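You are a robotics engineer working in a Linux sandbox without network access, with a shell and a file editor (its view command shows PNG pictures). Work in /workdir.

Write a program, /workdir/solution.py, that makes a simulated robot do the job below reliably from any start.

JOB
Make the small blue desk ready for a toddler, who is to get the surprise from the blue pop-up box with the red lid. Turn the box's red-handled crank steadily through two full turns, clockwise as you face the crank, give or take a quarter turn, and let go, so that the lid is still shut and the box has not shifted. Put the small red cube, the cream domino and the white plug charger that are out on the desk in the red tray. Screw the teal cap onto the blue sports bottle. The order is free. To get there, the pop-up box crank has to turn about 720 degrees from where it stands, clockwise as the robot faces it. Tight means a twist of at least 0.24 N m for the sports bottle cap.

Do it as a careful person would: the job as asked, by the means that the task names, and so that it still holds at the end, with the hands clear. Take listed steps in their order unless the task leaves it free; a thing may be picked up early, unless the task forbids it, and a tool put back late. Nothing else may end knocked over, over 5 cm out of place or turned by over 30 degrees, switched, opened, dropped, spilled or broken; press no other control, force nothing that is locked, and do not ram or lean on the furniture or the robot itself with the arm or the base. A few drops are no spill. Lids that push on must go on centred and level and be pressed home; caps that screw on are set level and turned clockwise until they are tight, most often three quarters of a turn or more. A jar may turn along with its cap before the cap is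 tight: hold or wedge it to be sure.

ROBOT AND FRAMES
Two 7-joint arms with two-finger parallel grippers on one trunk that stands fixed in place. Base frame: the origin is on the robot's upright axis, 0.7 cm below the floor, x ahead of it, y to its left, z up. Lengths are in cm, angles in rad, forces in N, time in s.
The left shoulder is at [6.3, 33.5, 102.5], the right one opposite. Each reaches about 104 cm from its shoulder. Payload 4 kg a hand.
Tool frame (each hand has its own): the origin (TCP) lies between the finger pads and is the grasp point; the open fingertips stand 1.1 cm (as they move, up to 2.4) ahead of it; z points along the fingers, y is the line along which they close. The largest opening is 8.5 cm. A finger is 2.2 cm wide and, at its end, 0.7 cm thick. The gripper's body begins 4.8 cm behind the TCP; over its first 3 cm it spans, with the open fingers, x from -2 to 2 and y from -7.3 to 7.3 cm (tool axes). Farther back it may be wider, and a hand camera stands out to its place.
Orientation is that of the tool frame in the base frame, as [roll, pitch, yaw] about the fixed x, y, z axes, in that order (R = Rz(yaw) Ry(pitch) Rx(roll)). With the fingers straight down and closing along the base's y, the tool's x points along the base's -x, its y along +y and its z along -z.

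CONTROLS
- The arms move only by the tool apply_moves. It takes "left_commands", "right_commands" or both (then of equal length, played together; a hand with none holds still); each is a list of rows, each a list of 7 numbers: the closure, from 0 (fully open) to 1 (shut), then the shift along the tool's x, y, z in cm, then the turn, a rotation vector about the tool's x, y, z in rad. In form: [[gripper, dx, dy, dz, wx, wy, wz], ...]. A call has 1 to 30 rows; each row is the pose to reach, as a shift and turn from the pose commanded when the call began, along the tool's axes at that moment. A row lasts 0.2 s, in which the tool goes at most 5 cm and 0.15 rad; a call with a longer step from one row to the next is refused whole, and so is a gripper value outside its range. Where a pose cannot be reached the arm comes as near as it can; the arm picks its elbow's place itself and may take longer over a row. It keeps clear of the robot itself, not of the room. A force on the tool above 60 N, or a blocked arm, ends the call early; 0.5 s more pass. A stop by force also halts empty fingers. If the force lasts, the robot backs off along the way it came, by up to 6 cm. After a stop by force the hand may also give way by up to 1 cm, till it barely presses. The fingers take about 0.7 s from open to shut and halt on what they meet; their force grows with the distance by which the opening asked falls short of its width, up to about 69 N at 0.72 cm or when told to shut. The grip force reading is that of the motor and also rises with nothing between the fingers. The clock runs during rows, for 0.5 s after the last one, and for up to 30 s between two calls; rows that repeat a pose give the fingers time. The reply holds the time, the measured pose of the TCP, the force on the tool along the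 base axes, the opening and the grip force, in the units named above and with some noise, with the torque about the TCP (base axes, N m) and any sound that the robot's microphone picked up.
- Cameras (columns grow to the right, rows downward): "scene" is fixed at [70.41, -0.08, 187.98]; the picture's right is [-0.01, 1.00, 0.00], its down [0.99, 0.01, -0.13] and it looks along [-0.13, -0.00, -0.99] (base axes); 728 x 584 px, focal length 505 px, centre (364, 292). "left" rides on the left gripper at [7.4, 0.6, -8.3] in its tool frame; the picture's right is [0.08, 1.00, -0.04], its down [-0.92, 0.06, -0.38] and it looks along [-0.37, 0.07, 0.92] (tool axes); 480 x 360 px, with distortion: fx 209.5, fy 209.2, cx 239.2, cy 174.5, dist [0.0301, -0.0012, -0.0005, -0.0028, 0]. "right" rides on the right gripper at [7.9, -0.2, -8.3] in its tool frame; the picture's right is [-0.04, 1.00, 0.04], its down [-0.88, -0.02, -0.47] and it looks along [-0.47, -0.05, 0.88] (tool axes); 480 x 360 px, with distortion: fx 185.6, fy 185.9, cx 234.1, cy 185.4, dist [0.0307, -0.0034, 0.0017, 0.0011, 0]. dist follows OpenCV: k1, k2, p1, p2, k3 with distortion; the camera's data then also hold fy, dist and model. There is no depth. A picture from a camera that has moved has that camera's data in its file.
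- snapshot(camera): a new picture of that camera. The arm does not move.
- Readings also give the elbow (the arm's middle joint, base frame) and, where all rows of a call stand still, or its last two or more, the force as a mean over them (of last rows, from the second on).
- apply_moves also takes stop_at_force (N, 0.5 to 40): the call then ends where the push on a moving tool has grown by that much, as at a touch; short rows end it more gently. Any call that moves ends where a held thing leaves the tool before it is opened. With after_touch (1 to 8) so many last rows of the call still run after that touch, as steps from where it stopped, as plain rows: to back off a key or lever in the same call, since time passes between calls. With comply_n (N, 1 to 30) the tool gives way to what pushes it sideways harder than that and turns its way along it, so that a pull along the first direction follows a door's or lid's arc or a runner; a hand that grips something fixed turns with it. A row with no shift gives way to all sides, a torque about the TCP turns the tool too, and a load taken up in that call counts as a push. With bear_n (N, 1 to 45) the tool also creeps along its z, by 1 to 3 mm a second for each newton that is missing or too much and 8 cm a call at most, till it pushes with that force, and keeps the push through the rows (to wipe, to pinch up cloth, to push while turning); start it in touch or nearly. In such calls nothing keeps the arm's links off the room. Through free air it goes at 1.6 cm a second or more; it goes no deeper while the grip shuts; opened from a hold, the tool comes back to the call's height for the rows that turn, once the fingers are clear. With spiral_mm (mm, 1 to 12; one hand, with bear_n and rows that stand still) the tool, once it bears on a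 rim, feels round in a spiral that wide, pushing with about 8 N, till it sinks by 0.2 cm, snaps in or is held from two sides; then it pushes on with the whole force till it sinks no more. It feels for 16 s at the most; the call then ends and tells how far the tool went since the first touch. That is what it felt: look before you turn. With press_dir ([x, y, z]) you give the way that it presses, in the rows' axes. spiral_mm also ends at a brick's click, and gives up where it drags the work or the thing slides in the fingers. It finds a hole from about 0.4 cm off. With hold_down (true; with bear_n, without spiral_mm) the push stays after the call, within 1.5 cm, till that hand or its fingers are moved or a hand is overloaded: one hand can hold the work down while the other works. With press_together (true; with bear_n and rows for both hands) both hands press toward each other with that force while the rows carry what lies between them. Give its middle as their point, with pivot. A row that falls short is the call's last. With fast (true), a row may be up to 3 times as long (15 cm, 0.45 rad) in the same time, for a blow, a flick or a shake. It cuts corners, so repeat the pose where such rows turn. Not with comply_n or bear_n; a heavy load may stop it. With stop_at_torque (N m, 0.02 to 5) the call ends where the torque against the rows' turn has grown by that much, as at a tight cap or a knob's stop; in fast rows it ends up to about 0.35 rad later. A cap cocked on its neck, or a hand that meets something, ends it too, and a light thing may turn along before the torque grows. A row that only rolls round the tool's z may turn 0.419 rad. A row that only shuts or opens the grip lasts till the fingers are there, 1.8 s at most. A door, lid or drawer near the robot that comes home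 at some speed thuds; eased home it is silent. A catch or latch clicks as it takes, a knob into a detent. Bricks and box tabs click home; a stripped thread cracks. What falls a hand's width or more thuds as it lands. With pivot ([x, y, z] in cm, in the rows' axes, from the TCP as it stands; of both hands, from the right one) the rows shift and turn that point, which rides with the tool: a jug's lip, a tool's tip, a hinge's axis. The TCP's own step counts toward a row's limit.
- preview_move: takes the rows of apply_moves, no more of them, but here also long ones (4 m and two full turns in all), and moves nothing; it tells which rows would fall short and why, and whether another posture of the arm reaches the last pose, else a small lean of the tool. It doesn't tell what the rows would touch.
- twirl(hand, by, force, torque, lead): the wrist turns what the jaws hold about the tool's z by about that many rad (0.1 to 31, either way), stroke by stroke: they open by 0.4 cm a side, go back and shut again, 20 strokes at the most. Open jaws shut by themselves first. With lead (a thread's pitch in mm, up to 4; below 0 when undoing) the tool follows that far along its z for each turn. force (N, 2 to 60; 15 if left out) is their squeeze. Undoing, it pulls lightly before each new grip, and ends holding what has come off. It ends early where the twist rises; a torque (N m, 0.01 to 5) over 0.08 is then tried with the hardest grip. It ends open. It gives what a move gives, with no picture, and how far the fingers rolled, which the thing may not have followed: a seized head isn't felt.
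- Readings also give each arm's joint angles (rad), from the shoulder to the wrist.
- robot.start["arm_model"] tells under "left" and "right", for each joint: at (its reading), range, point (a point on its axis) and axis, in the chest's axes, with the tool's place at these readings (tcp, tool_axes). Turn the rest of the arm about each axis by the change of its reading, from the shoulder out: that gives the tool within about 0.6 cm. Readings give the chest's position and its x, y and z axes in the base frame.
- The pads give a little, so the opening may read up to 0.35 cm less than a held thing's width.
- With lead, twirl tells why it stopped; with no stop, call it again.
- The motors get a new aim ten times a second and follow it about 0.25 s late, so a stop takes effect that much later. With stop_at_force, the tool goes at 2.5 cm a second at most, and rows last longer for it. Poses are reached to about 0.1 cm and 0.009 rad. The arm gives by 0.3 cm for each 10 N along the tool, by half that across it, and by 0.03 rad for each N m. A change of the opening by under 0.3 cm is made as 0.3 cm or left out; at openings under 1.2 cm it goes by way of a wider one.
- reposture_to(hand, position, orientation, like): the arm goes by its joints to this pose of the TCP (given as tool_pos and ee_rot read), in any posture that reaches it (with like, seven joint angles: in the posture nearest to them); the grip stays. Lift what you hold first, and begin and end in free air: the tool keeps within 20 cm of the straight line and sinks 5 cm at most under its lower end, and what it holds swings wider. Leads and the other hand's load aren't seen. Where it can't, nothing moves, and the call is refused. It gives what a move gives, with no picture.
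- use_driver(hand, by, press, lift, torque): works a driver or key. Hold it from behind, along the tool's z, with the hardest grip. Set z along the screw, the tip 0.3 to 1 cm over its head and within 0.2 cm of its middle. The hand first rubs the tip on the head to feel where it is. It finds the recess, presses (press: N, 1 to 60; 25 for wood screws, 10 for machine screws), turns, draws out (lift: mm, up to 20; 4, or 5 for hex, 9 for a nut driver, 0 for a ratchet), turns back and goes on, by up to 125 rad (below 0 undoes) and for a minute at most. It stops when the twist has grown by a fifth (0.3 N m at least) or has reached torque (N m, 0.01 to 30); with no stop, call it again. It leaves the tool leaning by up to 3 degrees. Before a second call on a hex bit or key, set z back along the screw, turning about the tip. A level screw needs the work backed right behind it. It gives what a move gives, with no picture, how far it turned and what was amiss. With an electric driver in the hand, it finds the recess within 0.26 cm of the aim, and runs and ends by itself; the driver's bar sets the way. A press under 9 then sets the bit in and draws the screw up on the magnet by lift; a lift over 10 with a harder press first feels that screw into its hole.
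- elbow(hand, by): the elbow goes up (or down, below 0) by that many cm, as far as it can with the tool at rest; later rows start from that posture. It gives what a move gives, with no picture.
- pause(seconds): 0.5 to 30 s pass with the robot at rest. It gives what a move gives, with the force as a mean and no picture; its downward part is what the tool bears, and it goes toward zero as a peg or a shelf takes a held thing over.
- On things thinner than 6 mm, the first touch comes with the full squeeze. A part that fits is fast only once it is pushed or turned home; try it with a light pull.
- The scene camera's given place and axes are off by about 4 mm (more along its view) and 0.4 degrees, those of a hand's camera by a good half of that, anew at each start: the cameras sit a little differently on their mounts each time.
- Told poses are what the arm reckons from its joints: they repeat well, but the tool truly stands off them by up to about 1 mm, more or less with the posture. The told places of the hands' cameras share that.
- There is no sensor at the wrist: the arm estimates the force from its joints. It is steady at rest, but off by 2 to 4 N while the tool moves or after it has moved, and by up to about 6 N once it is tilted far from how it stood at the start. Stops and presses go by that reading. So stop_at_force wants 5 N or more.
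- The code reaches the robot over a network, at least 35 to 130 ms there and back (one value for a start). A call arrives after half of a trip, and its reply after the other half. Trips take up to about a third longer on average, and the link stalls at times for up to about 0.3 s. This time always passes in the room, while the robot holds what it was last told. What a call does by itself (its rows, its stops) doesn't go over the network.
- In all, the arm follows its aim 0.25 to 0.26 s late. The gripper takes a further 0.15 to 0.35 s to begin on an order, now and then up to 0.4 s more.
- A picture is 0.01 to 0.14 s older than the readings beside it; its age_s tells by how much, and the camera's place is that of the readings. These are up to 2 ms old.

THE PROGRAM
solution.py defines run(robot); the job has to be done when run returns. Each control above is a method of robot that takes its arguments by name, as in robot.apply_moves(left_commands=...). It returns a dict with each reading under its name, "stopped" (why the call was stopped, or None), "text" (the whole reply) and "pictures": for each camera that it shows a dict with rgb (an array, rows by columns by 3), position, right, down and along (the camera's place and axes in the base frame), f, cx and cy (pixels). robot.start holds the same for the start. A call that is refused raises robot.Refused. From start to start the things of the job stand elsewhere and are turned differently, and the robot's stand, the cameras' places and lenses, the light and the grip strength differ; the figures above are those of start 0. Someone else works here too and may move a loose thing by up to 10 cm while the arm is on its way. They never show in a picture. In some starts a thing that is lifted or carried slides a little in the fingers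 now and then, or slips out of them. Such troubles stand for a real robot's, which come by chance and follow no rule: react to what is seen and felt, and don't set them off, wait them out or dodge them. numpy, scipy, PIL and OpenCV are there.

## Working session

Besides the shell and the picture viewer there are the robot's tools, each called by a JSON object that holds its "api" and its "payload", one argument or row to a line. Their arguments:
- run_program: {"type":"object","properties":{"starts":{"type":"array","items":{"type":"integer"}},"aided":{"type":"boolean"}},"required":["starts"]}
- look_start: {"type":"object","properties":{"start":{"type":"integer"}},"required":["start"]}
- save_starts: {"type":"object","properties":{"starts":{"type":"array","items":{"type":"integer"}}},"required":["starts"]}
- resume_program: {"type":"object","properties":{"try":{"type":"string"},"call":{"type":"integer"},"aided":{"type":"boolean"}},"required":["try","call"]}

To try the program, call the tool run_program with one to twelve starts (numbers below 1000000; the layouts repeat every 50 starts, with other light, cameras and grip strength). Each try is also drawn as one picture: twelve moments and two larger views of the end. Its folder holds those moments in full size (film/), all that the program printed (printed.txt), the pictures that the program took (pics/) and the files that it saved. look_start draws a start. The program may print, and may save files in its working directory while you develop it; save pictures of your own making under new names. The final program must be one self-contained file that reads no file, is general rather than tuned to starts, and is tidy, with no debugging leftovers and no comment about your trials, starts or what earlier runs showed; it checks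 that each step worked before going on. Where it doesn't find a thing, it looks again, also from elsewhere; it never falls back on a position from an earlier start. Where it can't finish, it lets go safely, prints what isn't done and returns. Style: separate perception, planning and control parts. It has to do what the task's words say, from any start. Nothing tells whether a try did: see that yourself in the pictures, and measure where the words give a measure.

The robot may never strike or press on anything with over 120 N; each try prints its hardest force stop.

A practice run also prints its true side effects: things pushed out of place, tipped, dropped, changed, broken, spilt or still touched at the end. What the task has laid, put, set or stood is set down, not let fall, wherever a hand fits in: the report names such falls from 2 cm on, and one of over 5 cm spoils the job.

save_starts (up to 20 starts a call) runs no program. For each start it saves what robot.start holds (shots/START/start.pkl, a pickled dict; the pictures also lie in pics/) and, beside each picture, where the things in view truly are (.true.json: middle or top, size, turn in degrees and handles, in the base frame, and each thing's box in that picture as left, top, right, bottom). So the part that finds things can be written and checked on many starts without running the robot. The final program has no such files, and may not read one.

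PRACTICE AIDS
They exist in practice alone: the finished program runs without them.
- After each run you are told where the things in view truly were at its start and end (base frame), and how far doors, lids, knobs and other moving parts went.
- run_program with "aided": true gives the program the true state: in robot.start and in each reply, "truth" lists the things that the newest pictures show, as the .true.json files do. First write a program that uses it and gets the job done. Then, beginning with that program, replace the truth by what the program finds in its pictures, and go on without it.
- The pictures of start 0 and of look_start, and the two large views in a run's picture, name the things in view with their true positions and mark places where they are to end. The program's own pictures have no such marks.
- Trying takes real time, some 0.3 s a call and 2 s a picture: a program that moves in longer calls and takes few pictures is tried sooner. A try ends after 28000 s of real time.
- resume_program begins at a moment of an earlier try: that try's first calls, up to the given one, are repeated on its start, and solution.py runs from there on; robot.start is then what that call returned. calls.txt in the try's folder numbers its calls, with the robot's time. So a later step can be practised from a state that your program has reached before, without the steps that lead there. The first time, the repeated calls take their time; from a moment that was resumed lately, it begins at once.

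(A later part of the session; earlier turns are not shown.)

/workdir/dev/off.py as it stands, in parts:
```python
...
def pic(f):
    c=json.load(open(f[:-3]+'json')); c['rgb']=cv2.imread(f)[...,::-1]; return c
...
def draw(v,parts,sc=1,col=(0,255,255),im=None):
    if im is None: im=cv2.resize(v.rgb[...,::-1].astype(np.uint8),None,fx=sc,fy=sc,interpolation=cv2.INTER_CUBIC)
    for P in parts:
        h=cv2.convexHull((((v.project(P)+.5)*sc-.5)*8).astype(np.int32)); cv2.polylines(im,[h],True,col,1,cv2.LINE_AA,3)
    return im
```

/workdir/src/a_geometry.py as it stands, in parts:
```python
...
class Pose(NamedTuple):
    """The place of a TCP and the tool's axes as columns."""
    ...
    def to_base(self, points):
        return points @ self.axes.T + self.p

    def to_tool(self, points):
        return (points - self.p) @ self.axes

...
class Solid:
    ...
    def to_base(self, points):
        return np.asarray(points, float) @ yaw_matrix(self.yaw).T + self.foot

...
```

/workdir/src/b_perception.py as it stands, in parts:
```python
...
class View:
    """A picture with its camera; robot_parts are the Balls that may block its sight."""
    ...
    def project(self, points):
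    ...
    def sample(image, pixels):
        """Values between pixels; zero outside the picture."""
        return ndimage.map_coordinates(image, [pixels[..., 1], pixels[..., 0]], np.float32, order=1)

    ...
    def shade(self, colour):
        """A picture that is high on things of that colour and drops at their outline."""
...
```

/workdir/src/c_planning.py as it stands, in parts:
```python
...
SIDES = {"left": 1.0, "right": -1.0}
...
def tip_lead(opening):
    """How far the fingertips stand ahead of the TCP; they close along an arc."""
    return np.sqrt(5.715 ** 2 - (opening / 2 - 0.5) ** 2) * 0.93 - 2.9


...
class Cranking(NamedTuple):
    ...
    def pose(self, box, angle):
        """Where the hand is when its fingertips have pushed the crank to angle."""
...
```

View /workdir/v/m2.png

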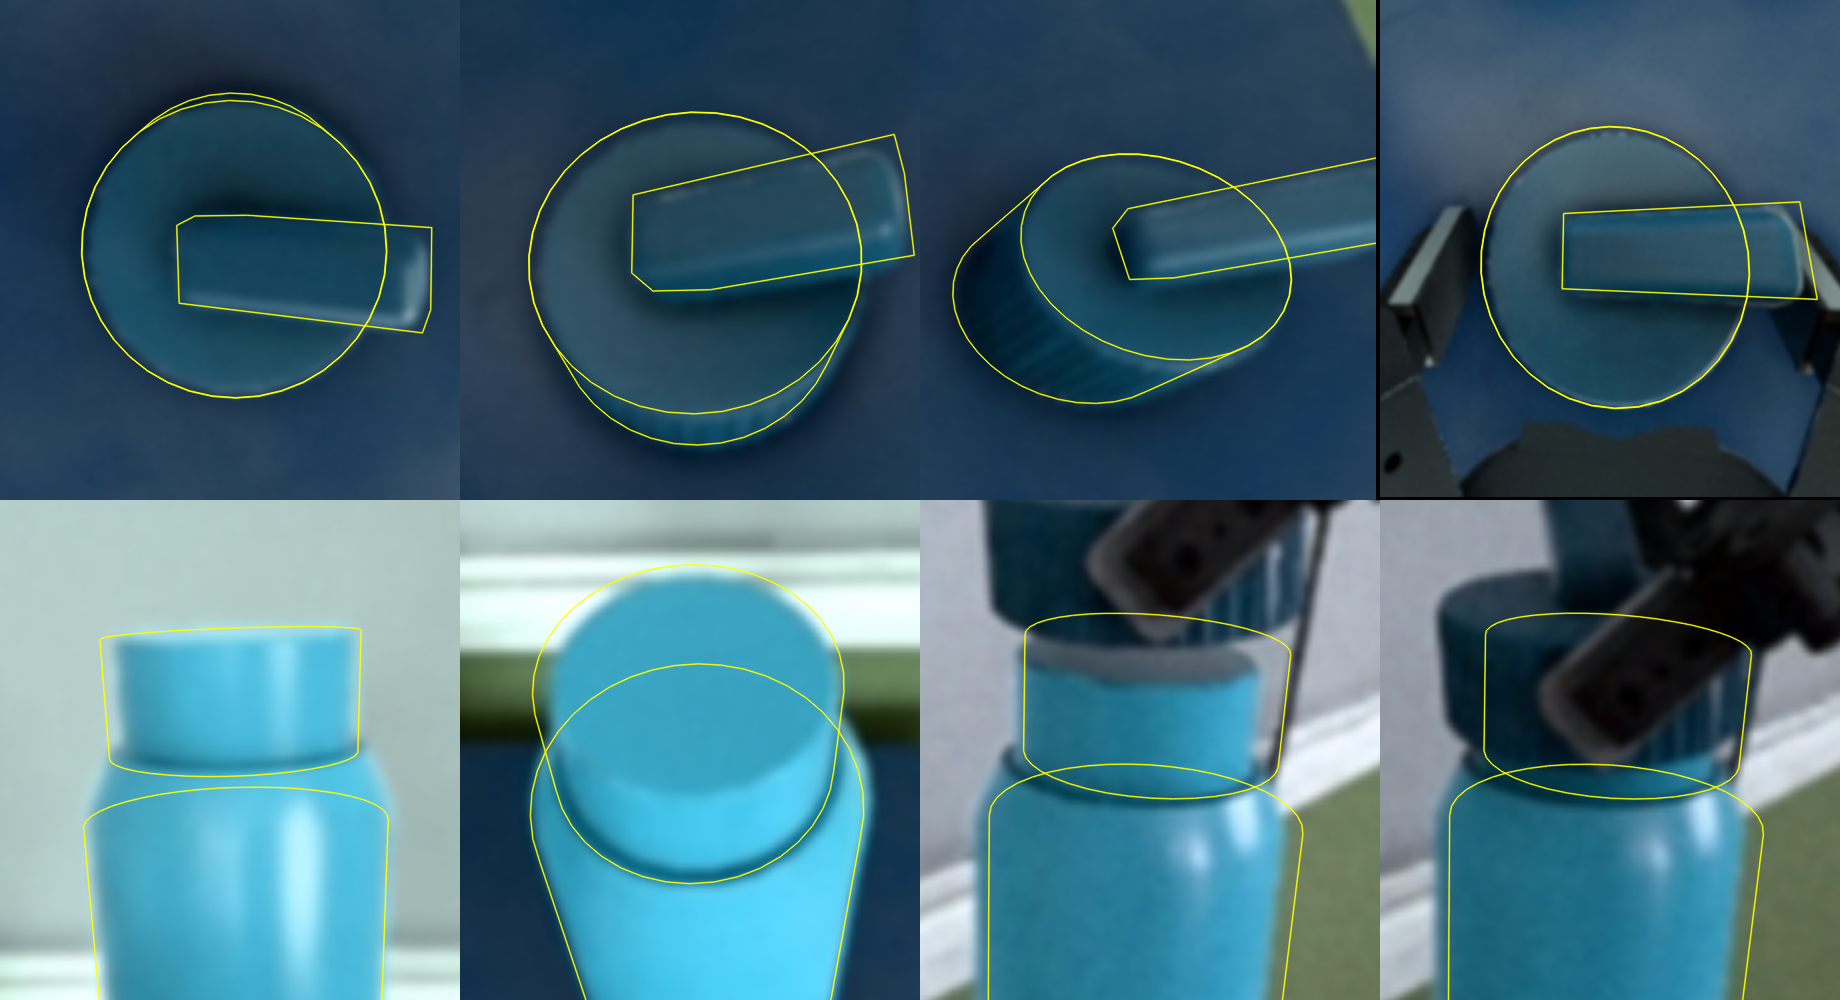

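```bash
cd /workdir && cat > dev/t5.py <<'E'
exec(open('/workdir/dev/off.py').read())
import pickle
def strips(op):
    return [np.array([(1.1,s*(op/2+y),tip_lead(op)-z) for y in (0,0.35) for z in (0,3.75)]) for s in (-1,1)]
ims=[]
def crops(v,pose,op):
    for P in strips(op):
        P=pose.to_base(P); sc=4
        im=draw(v,[P],sc); p=(v.project(P.mean(0))*sc).astype(int); im=cv2.copyMakeBorder(im,400,400,400,400,0); ims.append(im[p[1]+250:p[1]+550,p[0]+280:p[0]+520])
for s in (1,2,4,8,14,53):
    d=pickle.load(open(f'shots/{s}/start.pkl','rb'))
    y=np.mean([d[k+'_tool_pos'][1] for k in SIDES])
    for side in SIDES:
        crops(View(d['pictures'][side]),Pose(np.array(d[side+'_tool_pos']),Rotation.from_euler('xyz',d[side+'_ee_rot']).as_matrix()),8.53)
    for side in SIDES:
        v0=View(d['pictures'][side]); p0=Pose(np.array(d[side+'_tool_pos']),Rotation.from_euler('xyz',d[side+'_ee_rot']).as_matrix())
        v=View(pic(sorted(glob.glob(f'runs/011_start{s}/pics/*{side}.png'))[-1]))
        R=v.axes.T@v0.axes@p0.axes
        crops(v,Pose(v.eye-R@p0.to_tool(v0.eye),R),8.53)
print({k:(v if k!='rgb' else 0) for k,v in d['pictures']['left'].items()},d['left_tool_pos'],d['left_ee_rot'])
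cv2.imwrite('v/m2.png',np.vstack([np.hstack(ims[i:i+8]) for i in range(0,len(ims),8)]))
E
python3 dev/t5.py
```

```text
{'position': array([ 40.59,  24.63, 115.1 ]), 'right': array([-0.08,  1.  ,  0.03]), 'down': array([0.91, 0.06, 0.4 ]), 'along': array([ 0.4 ,  0.06, -0.91]), 'f': 191.0, 'cx': 227.3, 'cy': 179.8, 'fy': 190.8, 'dist': array([ 0.08, -0.02, -0.  ,  0.  ,  0.  ]), 'model': 'radial', 'age_s': 0.046, 'rgb': 0} [48.55, 24.38, 106.9] [3.141, 0.0, -3.141]
```

View /workdir/v/m2.png

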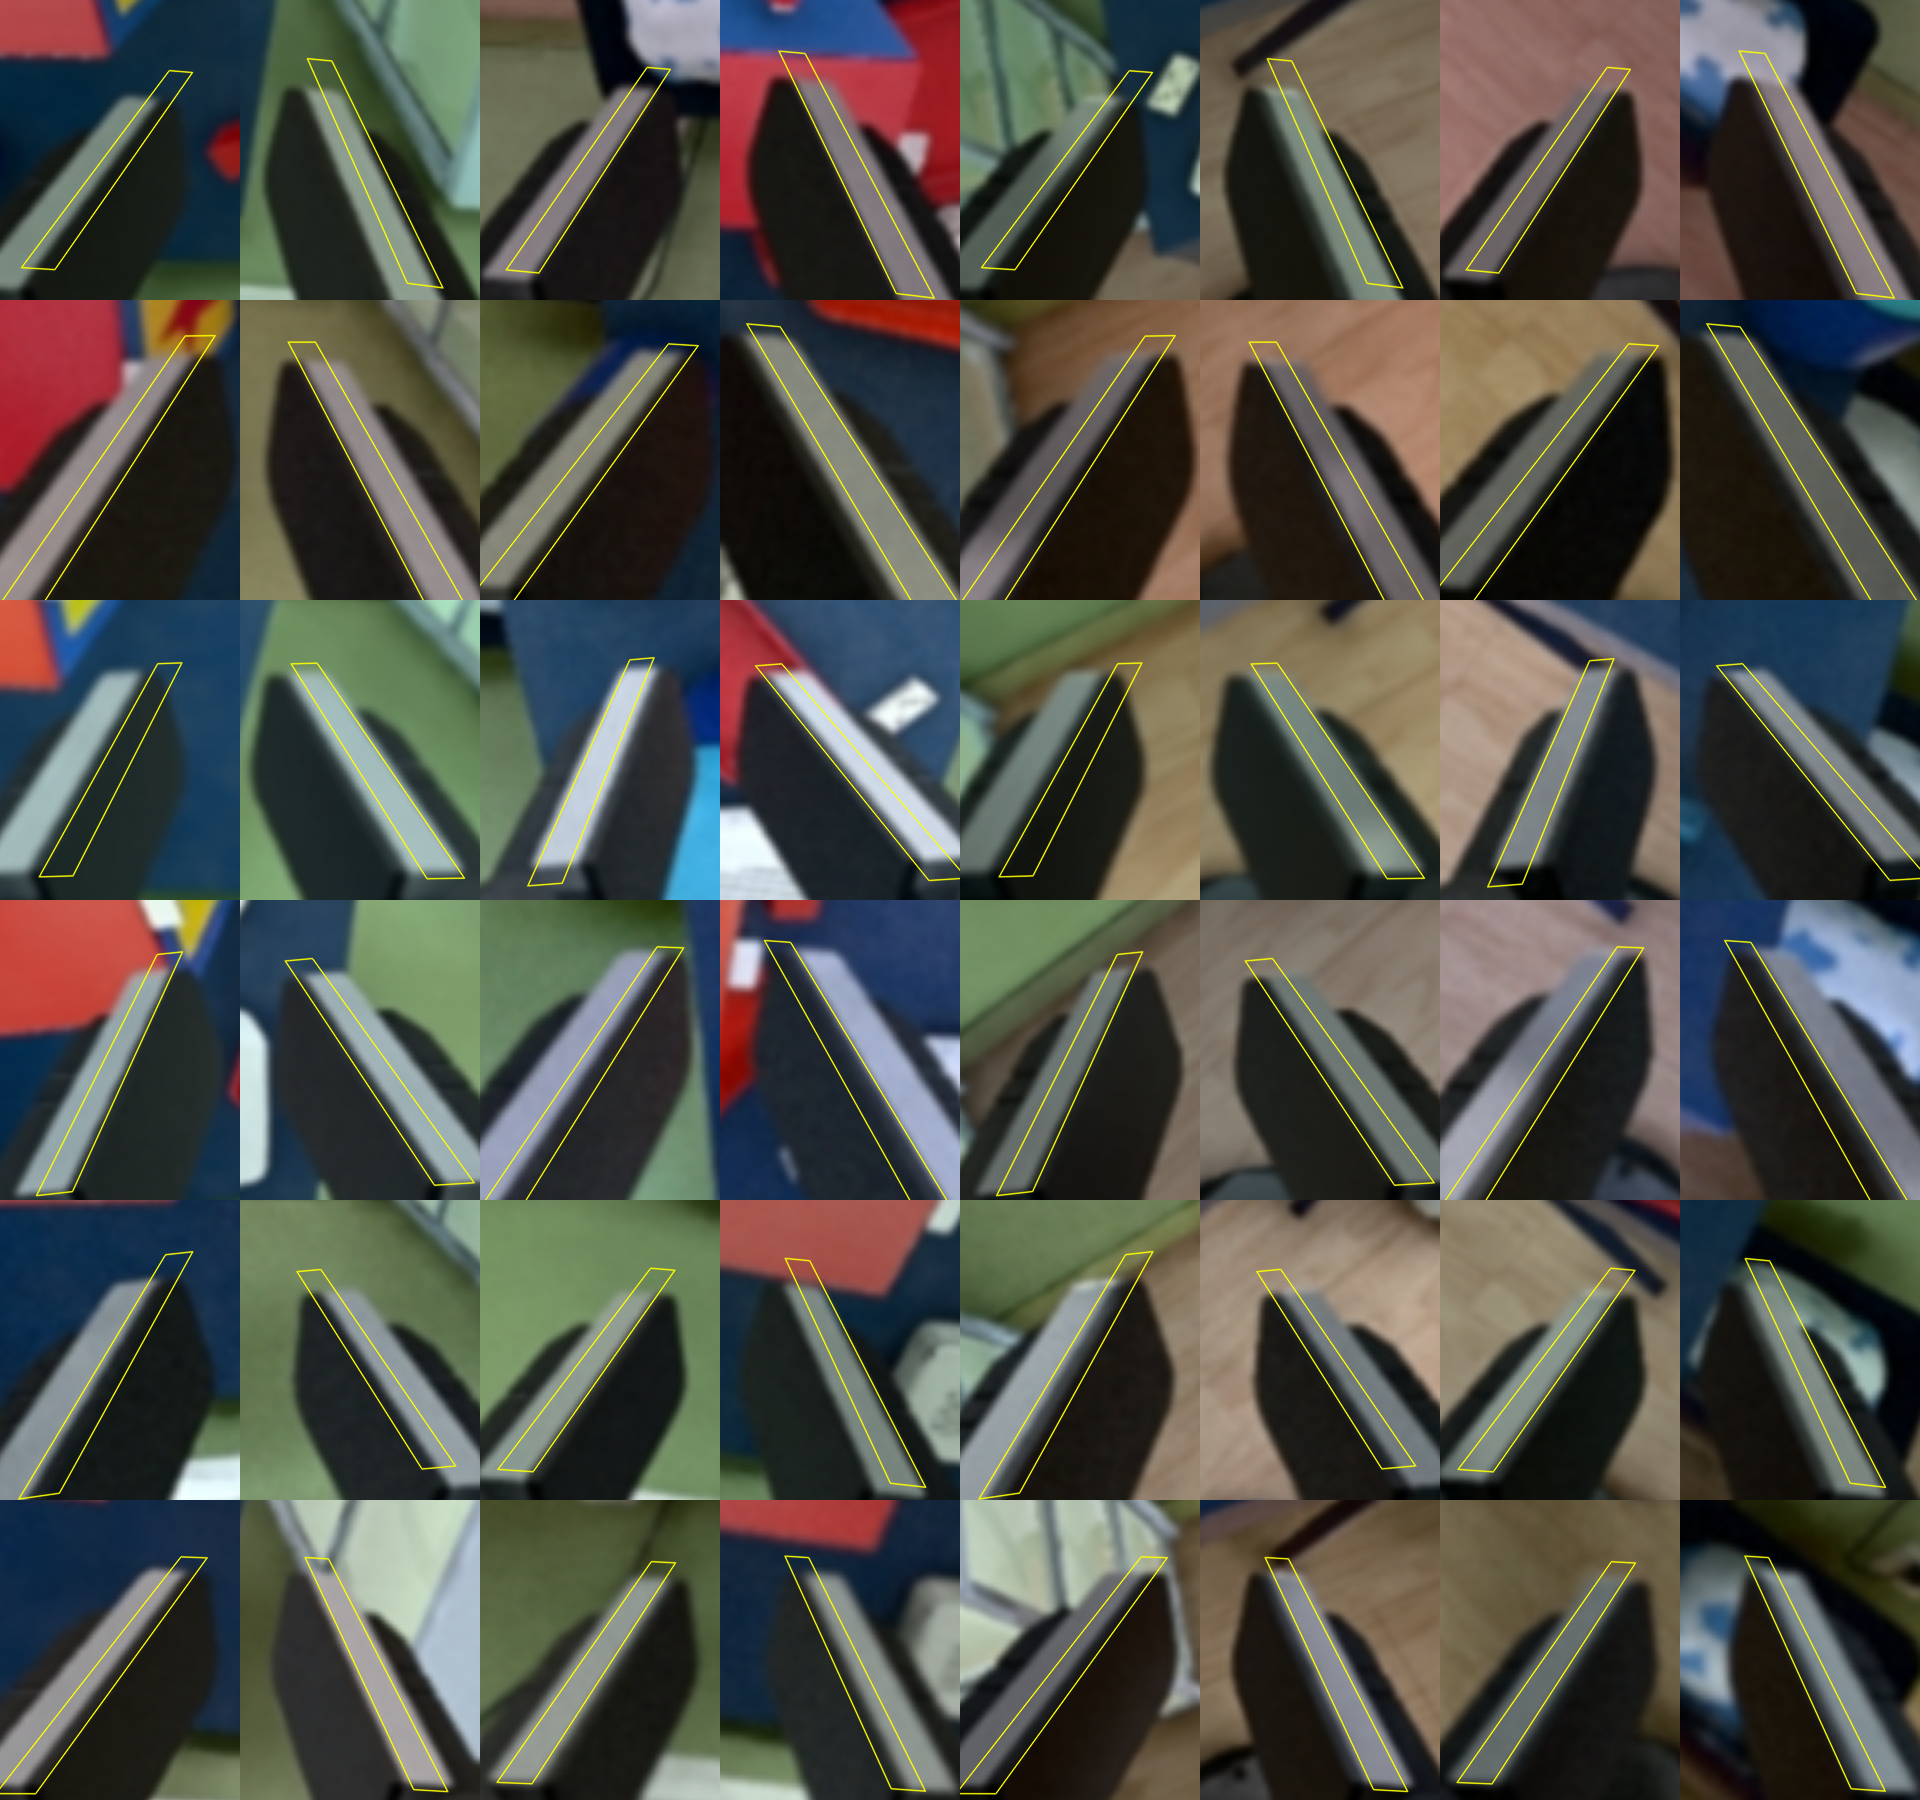

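```bash
cd /workdir && cat > dev/t6.py <<'E'
exec(open('/workdir/dev/off.py').read())
import pickle
from scipy.optimize import minimize
def probe(y0,y1,z0,z1):
    d=0.08; ins=[];outs=[];w=[]
    for s in (-1,1):
        for z in np.linspace(z0+0.3,z1-0.3,10):
            ins.append((1.1,s*(y0+d),z)); outs.append((1.1,s*(y0-d),z))
        for z in np.linspace(z0+0.3,z1-1.6,10):
            ins.append((1.1,s*(y1-d),z)); outs.append((1.1,s*(y1+d),z))
        for y in np.linspace(y0+.1,y1-.1,10):
            ins.append((1.1,s*y,z0+d)); outs.append((1.1,s*y,z0-d))
    return np.array(ins),np.array(outs)
def score(v,pose,ins,outs,off):
    g=v.shade('white'); f=lambda P: v.sample(g,v.project(pose.to_base(P+off[:,None])))
    return (f(ins)-f(outs)).mean(1)
def calib(v,pose,G):
    ins,outs=probe(*G); best=np.zeros(3)
    for st,n in ((0.1,7),(0.02,5)):
        off=best+st*np.array(list(product(range(-n,n+1),repeat=3))); sc=score(v,pose,ins,outs,off); best=off[sc.argmax()]
    return best,sc.max()
data=[]
for s in list(range(20))+list(range(50,70)):
    d=pickle.load(open(f'shots/{s}/start.pkl','rb'))
    for side in SIDES: data.append((View(d['pictures'][side]),Pose(np.array(d[side+'_tool_pos']),Rotation.from_euler('xyz',d[side+'_ee_rot']).as_matrix())))
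G=np.array([4.3,4.8,-2.9,0.85])
for it in range(4):
    R=[calib(v,p,G) for v,p in data]; O=np.array([r[0] for r in R]); S=np.array([r[1] for r in R]); print(G,O.mean(0),O.std(0),np.abs(O).max(0),S.mean(),S.min())
    O-=O.mean(0)*0.7
    G=minimize(lambda g:-np.mean([score(v,p,*probe(*g),o[None])[0] for (v,p),o in zip(data,O)]),G,method='Nelder-Mead',options=dict(maxfev=120,initial_simplex=np.vstack([G,G+0.06*np.eye(4)]))).x
print(np.c_[O,S][:16]); print(np.corrcoef(O.T))
E
python3 dev/t6.py
```

```text
[ 4.3   4.8  -2.9   0.85] [ 0.06 -0.01  0.21] [0.19 0.15 0.25] [0.58 0.38 0.8 ] 0.42557955 0.33236536
[ 4.3   4.84 -2.72  0.61] [ 0.02 -0.01  0.06] [0.19 0.15 0.25] [0.56 0.38 0.72] 0.44462976 0.35665503
[ 4.31  4.85 -2.67 -0.97] [0.03 0.   0.  ] [0.2  0.17 0.26] [0.58 0.52 0.68] 0.45403853 0.36916745
[ 4.33  4.86 -2.65 -0.95] [ 0.   -0.    0.01] [0.21 0.17 0.26] [0.56 0.52 0.68] 0.45417732 0.36922947
[[-0.18 -0.28  0.04  0.44]
 [ 0.02  0.04 -0.18  0.41]
 [-0.12 -0.22 -0.18  0.47]
 [-0.06 -0.02 -0.1   0.44]
 [ 0.02 -0.04 -0.02  0.44]
 [-0.08 -0.12  0.32  0.44]
 [ 0.02  0.02  0.28  0.46]
 [ 0.56  0.52 -0.56  0.48]
 [ 0.18 -0.32 -0.1   0.43]
 [-0.12  0.1   0.34  0.47]
 [ 0.04 -0.14  0.16  0.41]
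 [ 0.16 -0.06  0.36  0.37]
 [ 0.3   0.04 -0.44  0.46]
 [ 0.08 -0.06  0.28  0.41]
 [ 0.12  0.08 -0.34  0.43]
 [-0.08  0.18  0.22  0.45]]
[[ 1.   -0.04 -0.63]
 [-0.04  1.   -0.09]
 [-0.63 -0.09  1.  ]]
```

```bash
cd /workdir && cat dev/lib0.py dev/e6.py dev/e7.py; ls runs; cut -c1-170 runs/010*/printed.txt | tail -32
```

```text
import numpy as np, cv2, pickle
from scipy.spatial.transform import Rotation as Rot
np.set_printoptions(precision=3,suppress=True,linewidth=200)
def tool_R(az,tilt,roll=0.0):
    # fingers lean from straight down toward azimuth az by tilt; camera on the outer/upper side
    return Rot.from_euler('z',az).as_matrix()@Rot.from_euler('y',-tilt).as_matrix()@np.diag([1.,-1,-1])@Rot.from_euler('z',roll).as_matrix()
class Bot:
    def __init__(s,robot):
        s.r=robot; s.last=robot.start; s.g={'left':0.,'right':0.}; s.truth={}; s.note(robot.start); s.n=0
    def note(s,rep):
        if 'left_tool_pos' in rep: s.last=rep
        for t in rep.get('truth',[]) or []:
            s.truth[t['name']+('_top' if 'top' in t else '')]=t
        return rep
    def pose(s,h):
        return np.array(s.last[h+'_tool_pos']),Rot.from_euler('xyz',s.last[h+'_ee_rot']).as_matrix()
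    def show(s,h,tag=''):
        l=s.last
        print(tag,'t',l['clock'],'p',l[h+'_tool_pos'],'r',l[h+'_ee_rot'],'F',l[h+'_wrist_force'],'T',l[h+'_ft_torque'],'w',l[h+'_gripper_width'],'gf',l[h+'_grasp_force'],'stop',l.get('stopped'),[ (k,l[k]) for k in l if 'sound' in k or 'heard' in k])
    def rows(s,h,poses,g=None):
        p0,R0=s.pose(h)
        if g is not None: s.g[h]=g
        return [[s.g[h],*map(float,R0.T@(p-p0)),*map(float,Rot.from_matrix(R0.T@R).as_rotvec())] for p,R in poses]
    def play(s,h,poses,g=None,**k):
        return s.note(s.r.apply_moves(**{h+'_commands':s.rows(h,poses,g)},**k))
    def move(s,h,p,R=None,g=None,step=4.,turn=.13,**k):
        p=np.array(p,float)
        while True:
            p0,R0=s.pose(h)
            if R is None: R=R0
            w=Rot.from_matrix(R0.T@R).as_rotvec()
            n=int(max(1,np.ceil(np.linalg.norm(p-p0)/step),np.ceil(np.linalg.norm(w)/turn)))
            P=[(p0+(p-p0)*i/n,R0@Rot.from_rotvec(w*i/n).as_matrix()) for i in range(1,n+1)]
            rep=s.play(h,P[:30],g,**k)
            if n<=30 or rep['stopped'] or np.linalg.norm(s.pose(h)[0]-P[29][0])>3: return rep
    def grip(s,h,w):
        s.g[h]=float(np.clip(1-w/8.5,0,1))
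        return s.note(s.r.apply_moves(**{h+'_commands':[[s.g[h],0,0,0,0,0,0]]}))
    def repo(s,h,p,R,**k):
        return s.note(s.r.reposture_to(hand=h,position=list(map(float,p)),orientation=list(map(float,Rot.from_matrix(R).as_euler('xyz'))),**k))
    def snap(s,c,name=None):
        rep=s.note(s.r.snapshot(camera=c)); return rep['pictures'][c]
def run(robot):
    b=Bot(robot); T=b.truth; h='right'
    d=np.radians
    b.note(robot.pause(seconds=.5)); b.snap('left')
    def tr(tag):
        c=T['sports bottle cap'];o=T['sports bottle'];l=b.last
        print(tag,'cap',c['foot_top_z'][0],c['yaw'],c['tilt'],'bot',o['centre'][:2],o['yaw'],o['tilt'],'rel',(c['yaw']-o['yaw'])%360,'F',l['right_wrist_force'],'T',l['right_ft_torque'][2],'w',l['right_gripper_width'],(l['stopped'] or '')[:80],[ (k,l[k]) for k in l if 'sound' in k or 'heard' in k])
    B=np.array(T['sports bottle']['centre']); B[2]=103.8
    az=np.arctan2(B[1]+33.5,B[0]-6.3)
    B[2]=103.7
    for depth in (0,1.5,2.2):
        B[:2]=T['sports bottle']['centre'][:2]
        b.move(h,B+[-1,0,0],tool_R(az+d(0),d(80)))
        b.move(h,B,tool_R(az+d(20),d(80)));b.move(h,B,tool_R(az+d(20),d(80)))
        if depth: b.grip(h,0)
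        b.move(h,B-[0,0,depth],tool_R(az+d(20),d(80)),step=.3)
        for j in range(3):
            p0,R0=b.pose(h)
            P=[(p0,Rot.from_euler('z',d(-3*i)).as_matrix()@R0) for i in range(1,6)]
            b.play(h,P+P[-1:]*4); tr('turn%s'%depth)
        b.move(h,B,step=.2)
        b.grip(h,8.5)
    B[:2]=T['sports bottle']['centre'][:2]
    RL=tool_R(d(-50),d(75)); L=B-[0,0,8]
    b.move(h,B,tool_R(az+d(40),d(80)));b.move(h,B,tool_R(az+d(40),d(80)))
    b.move('left',L-RL[:,2]*8,RL);b.move('left',L-RL[:,2]*6,RL);b.move('left',L,RL,step=.7); b.grip('left',0); b.show('left')
    b.grip(h,0); tr('g')
    for j in range(13):
        p0,R0=b.pose(h)
        P=[(p0,Rot.from_euler('z',d(-1*i)).as_matrix()@R0) for i in range(1,4)]
        b.play(h,P+P[-1:]*4); tr(b.last['left_ft_torque'][2])
    b.grip(h,8.5); b.grip('left',8.5)
def run(robot):
    b=Bot(robot); T=b.truth; d=np.radians
    c=T['pop-up box crank']; H=np.array(c['handles'][0]); ax=np.array(c['axis']); ax/=np.linalg.norm(ax); az=np.arctan2(ax[1],ax[0]); r=H[2]-c['pivot'][2]
    h='left' if H[1]<0 else 'right'; o='right' if h=='left' else 'left'; sg=1 if h=='left' else -1
    b.repo(o,[35,-sg*62,116],tool_R(-sg*d(45),d(20)),like=[-.8,.3,0,1.5,0,1.2,-.3]); print(b.last[o+'_joint angles'])
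    b.repo(h,[48,sg*15,116],tool_R(0,d(20)),like=[.4,.3,0,1.5,0,1.2,-.3]); print(b.last[h+'_joint angles'])
    be=d(35); R=tool_R(az,np.pi/2-be); k=r/3.7; rh=.83*k; L=3.2*k; ov=2.2*k
    up=np.array([0,0,1.]); rt=np.cross(ax,up)
    # fingertip corners relative to TCP (along axis, up)
    lead=2.4*np.cos(be)+1.1*np.sin(be); ztop=-2.4*np.sin(be)+1.1*np.cos(be)+ov*np.tan(be); zlow=-2.4*np.sin(be)-1.1*np.cos(be); hw=.8
    C=H-up*r+ax*(-L/2+ov-lead)
    corners=[(hw,zlow),(-hw,zlow),(-hw,ztop),(hw,ztop)]
    def tcp(a):
        q=int(np.floor(a/90)); f=a-90*q
        if f<50: n=d(90*q+90*f/50); cn=np.array(corners[q%4])
        else: n=d(90*q+90); u=(f-50)/40; cn=(1-u)*np.array(corners[q%4])+u*np.array(corners[(q+1)%4])
        p=r*np.array([np.sin(d(a)),np.cos(d(a))])-cn-rh*np.array([np.cos(n),-np.sin(n)])
        return C+rt*p[0]+up*p[1]
    b.move(h,tcp(-20)-ax*4+up*12,R,g=1); b.move(h,tcp(-20)-ax*4,R); b.move(h,tcp(-20),R,step=1);b.move(h,tcp(-20),R); b.show(h); print(b.last[h+'_joint angles'],b.last[h+'_elbow'])
    b.snap(h)
    A=np.arange(-20,721,5.)[1:]
    for i in range(0,len(A),30):
        b.play(h,[(tcp(a),R) for a in A[i:i+30]]); print(A[i:i+30][-1],T['pop-up box crank']['now'],T['pop-up box lid']['centre'],np.round(b.pose(h)[0]-tcp(A[i:i+30][-1]),2),b.last['stopped'])
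    b.move(h,b.pose(h)[0]-rt*.4,R);b.move(h,b.pose(h)[0]-ax*4,R); b.move(h,[48,sg*15,116],tool_R(0,d(20)))
    if h=='left' and abs(H[1])<1:
        b.move('left',[60,10,116],tool_R(0,d(110)));b.snap('left');b.move('left',[60,10,128],tool_R(0,d(110)));b.snap('left')
        b.move('left',[55,0,112],tool_R(d(-90),d(100)))
        b.move('right',[55,-14,112],tool_R(0,0),g=.55);b.snap('left');pickle.dump(b.pose('right'),open('a.pkl','wb'))
        b.move('right',[55,-14,112],tool_R(d(-90),0));b.snap('left');pickle.dump(b.pose('right'),open('b.pkl','wb'))
002_start0
003_start0
004_start0
005_start0
006_start0
007_start0
008_start0
009_start0
009_start18
009_start19
011_start1
011_start14
011_start2
011_start4
011_start53
011_start56
011_start60
011_start63
011_start65
011_start66
011_start68
011_start8cut: 'runs/010*/printed.txt': No such file or directory
```

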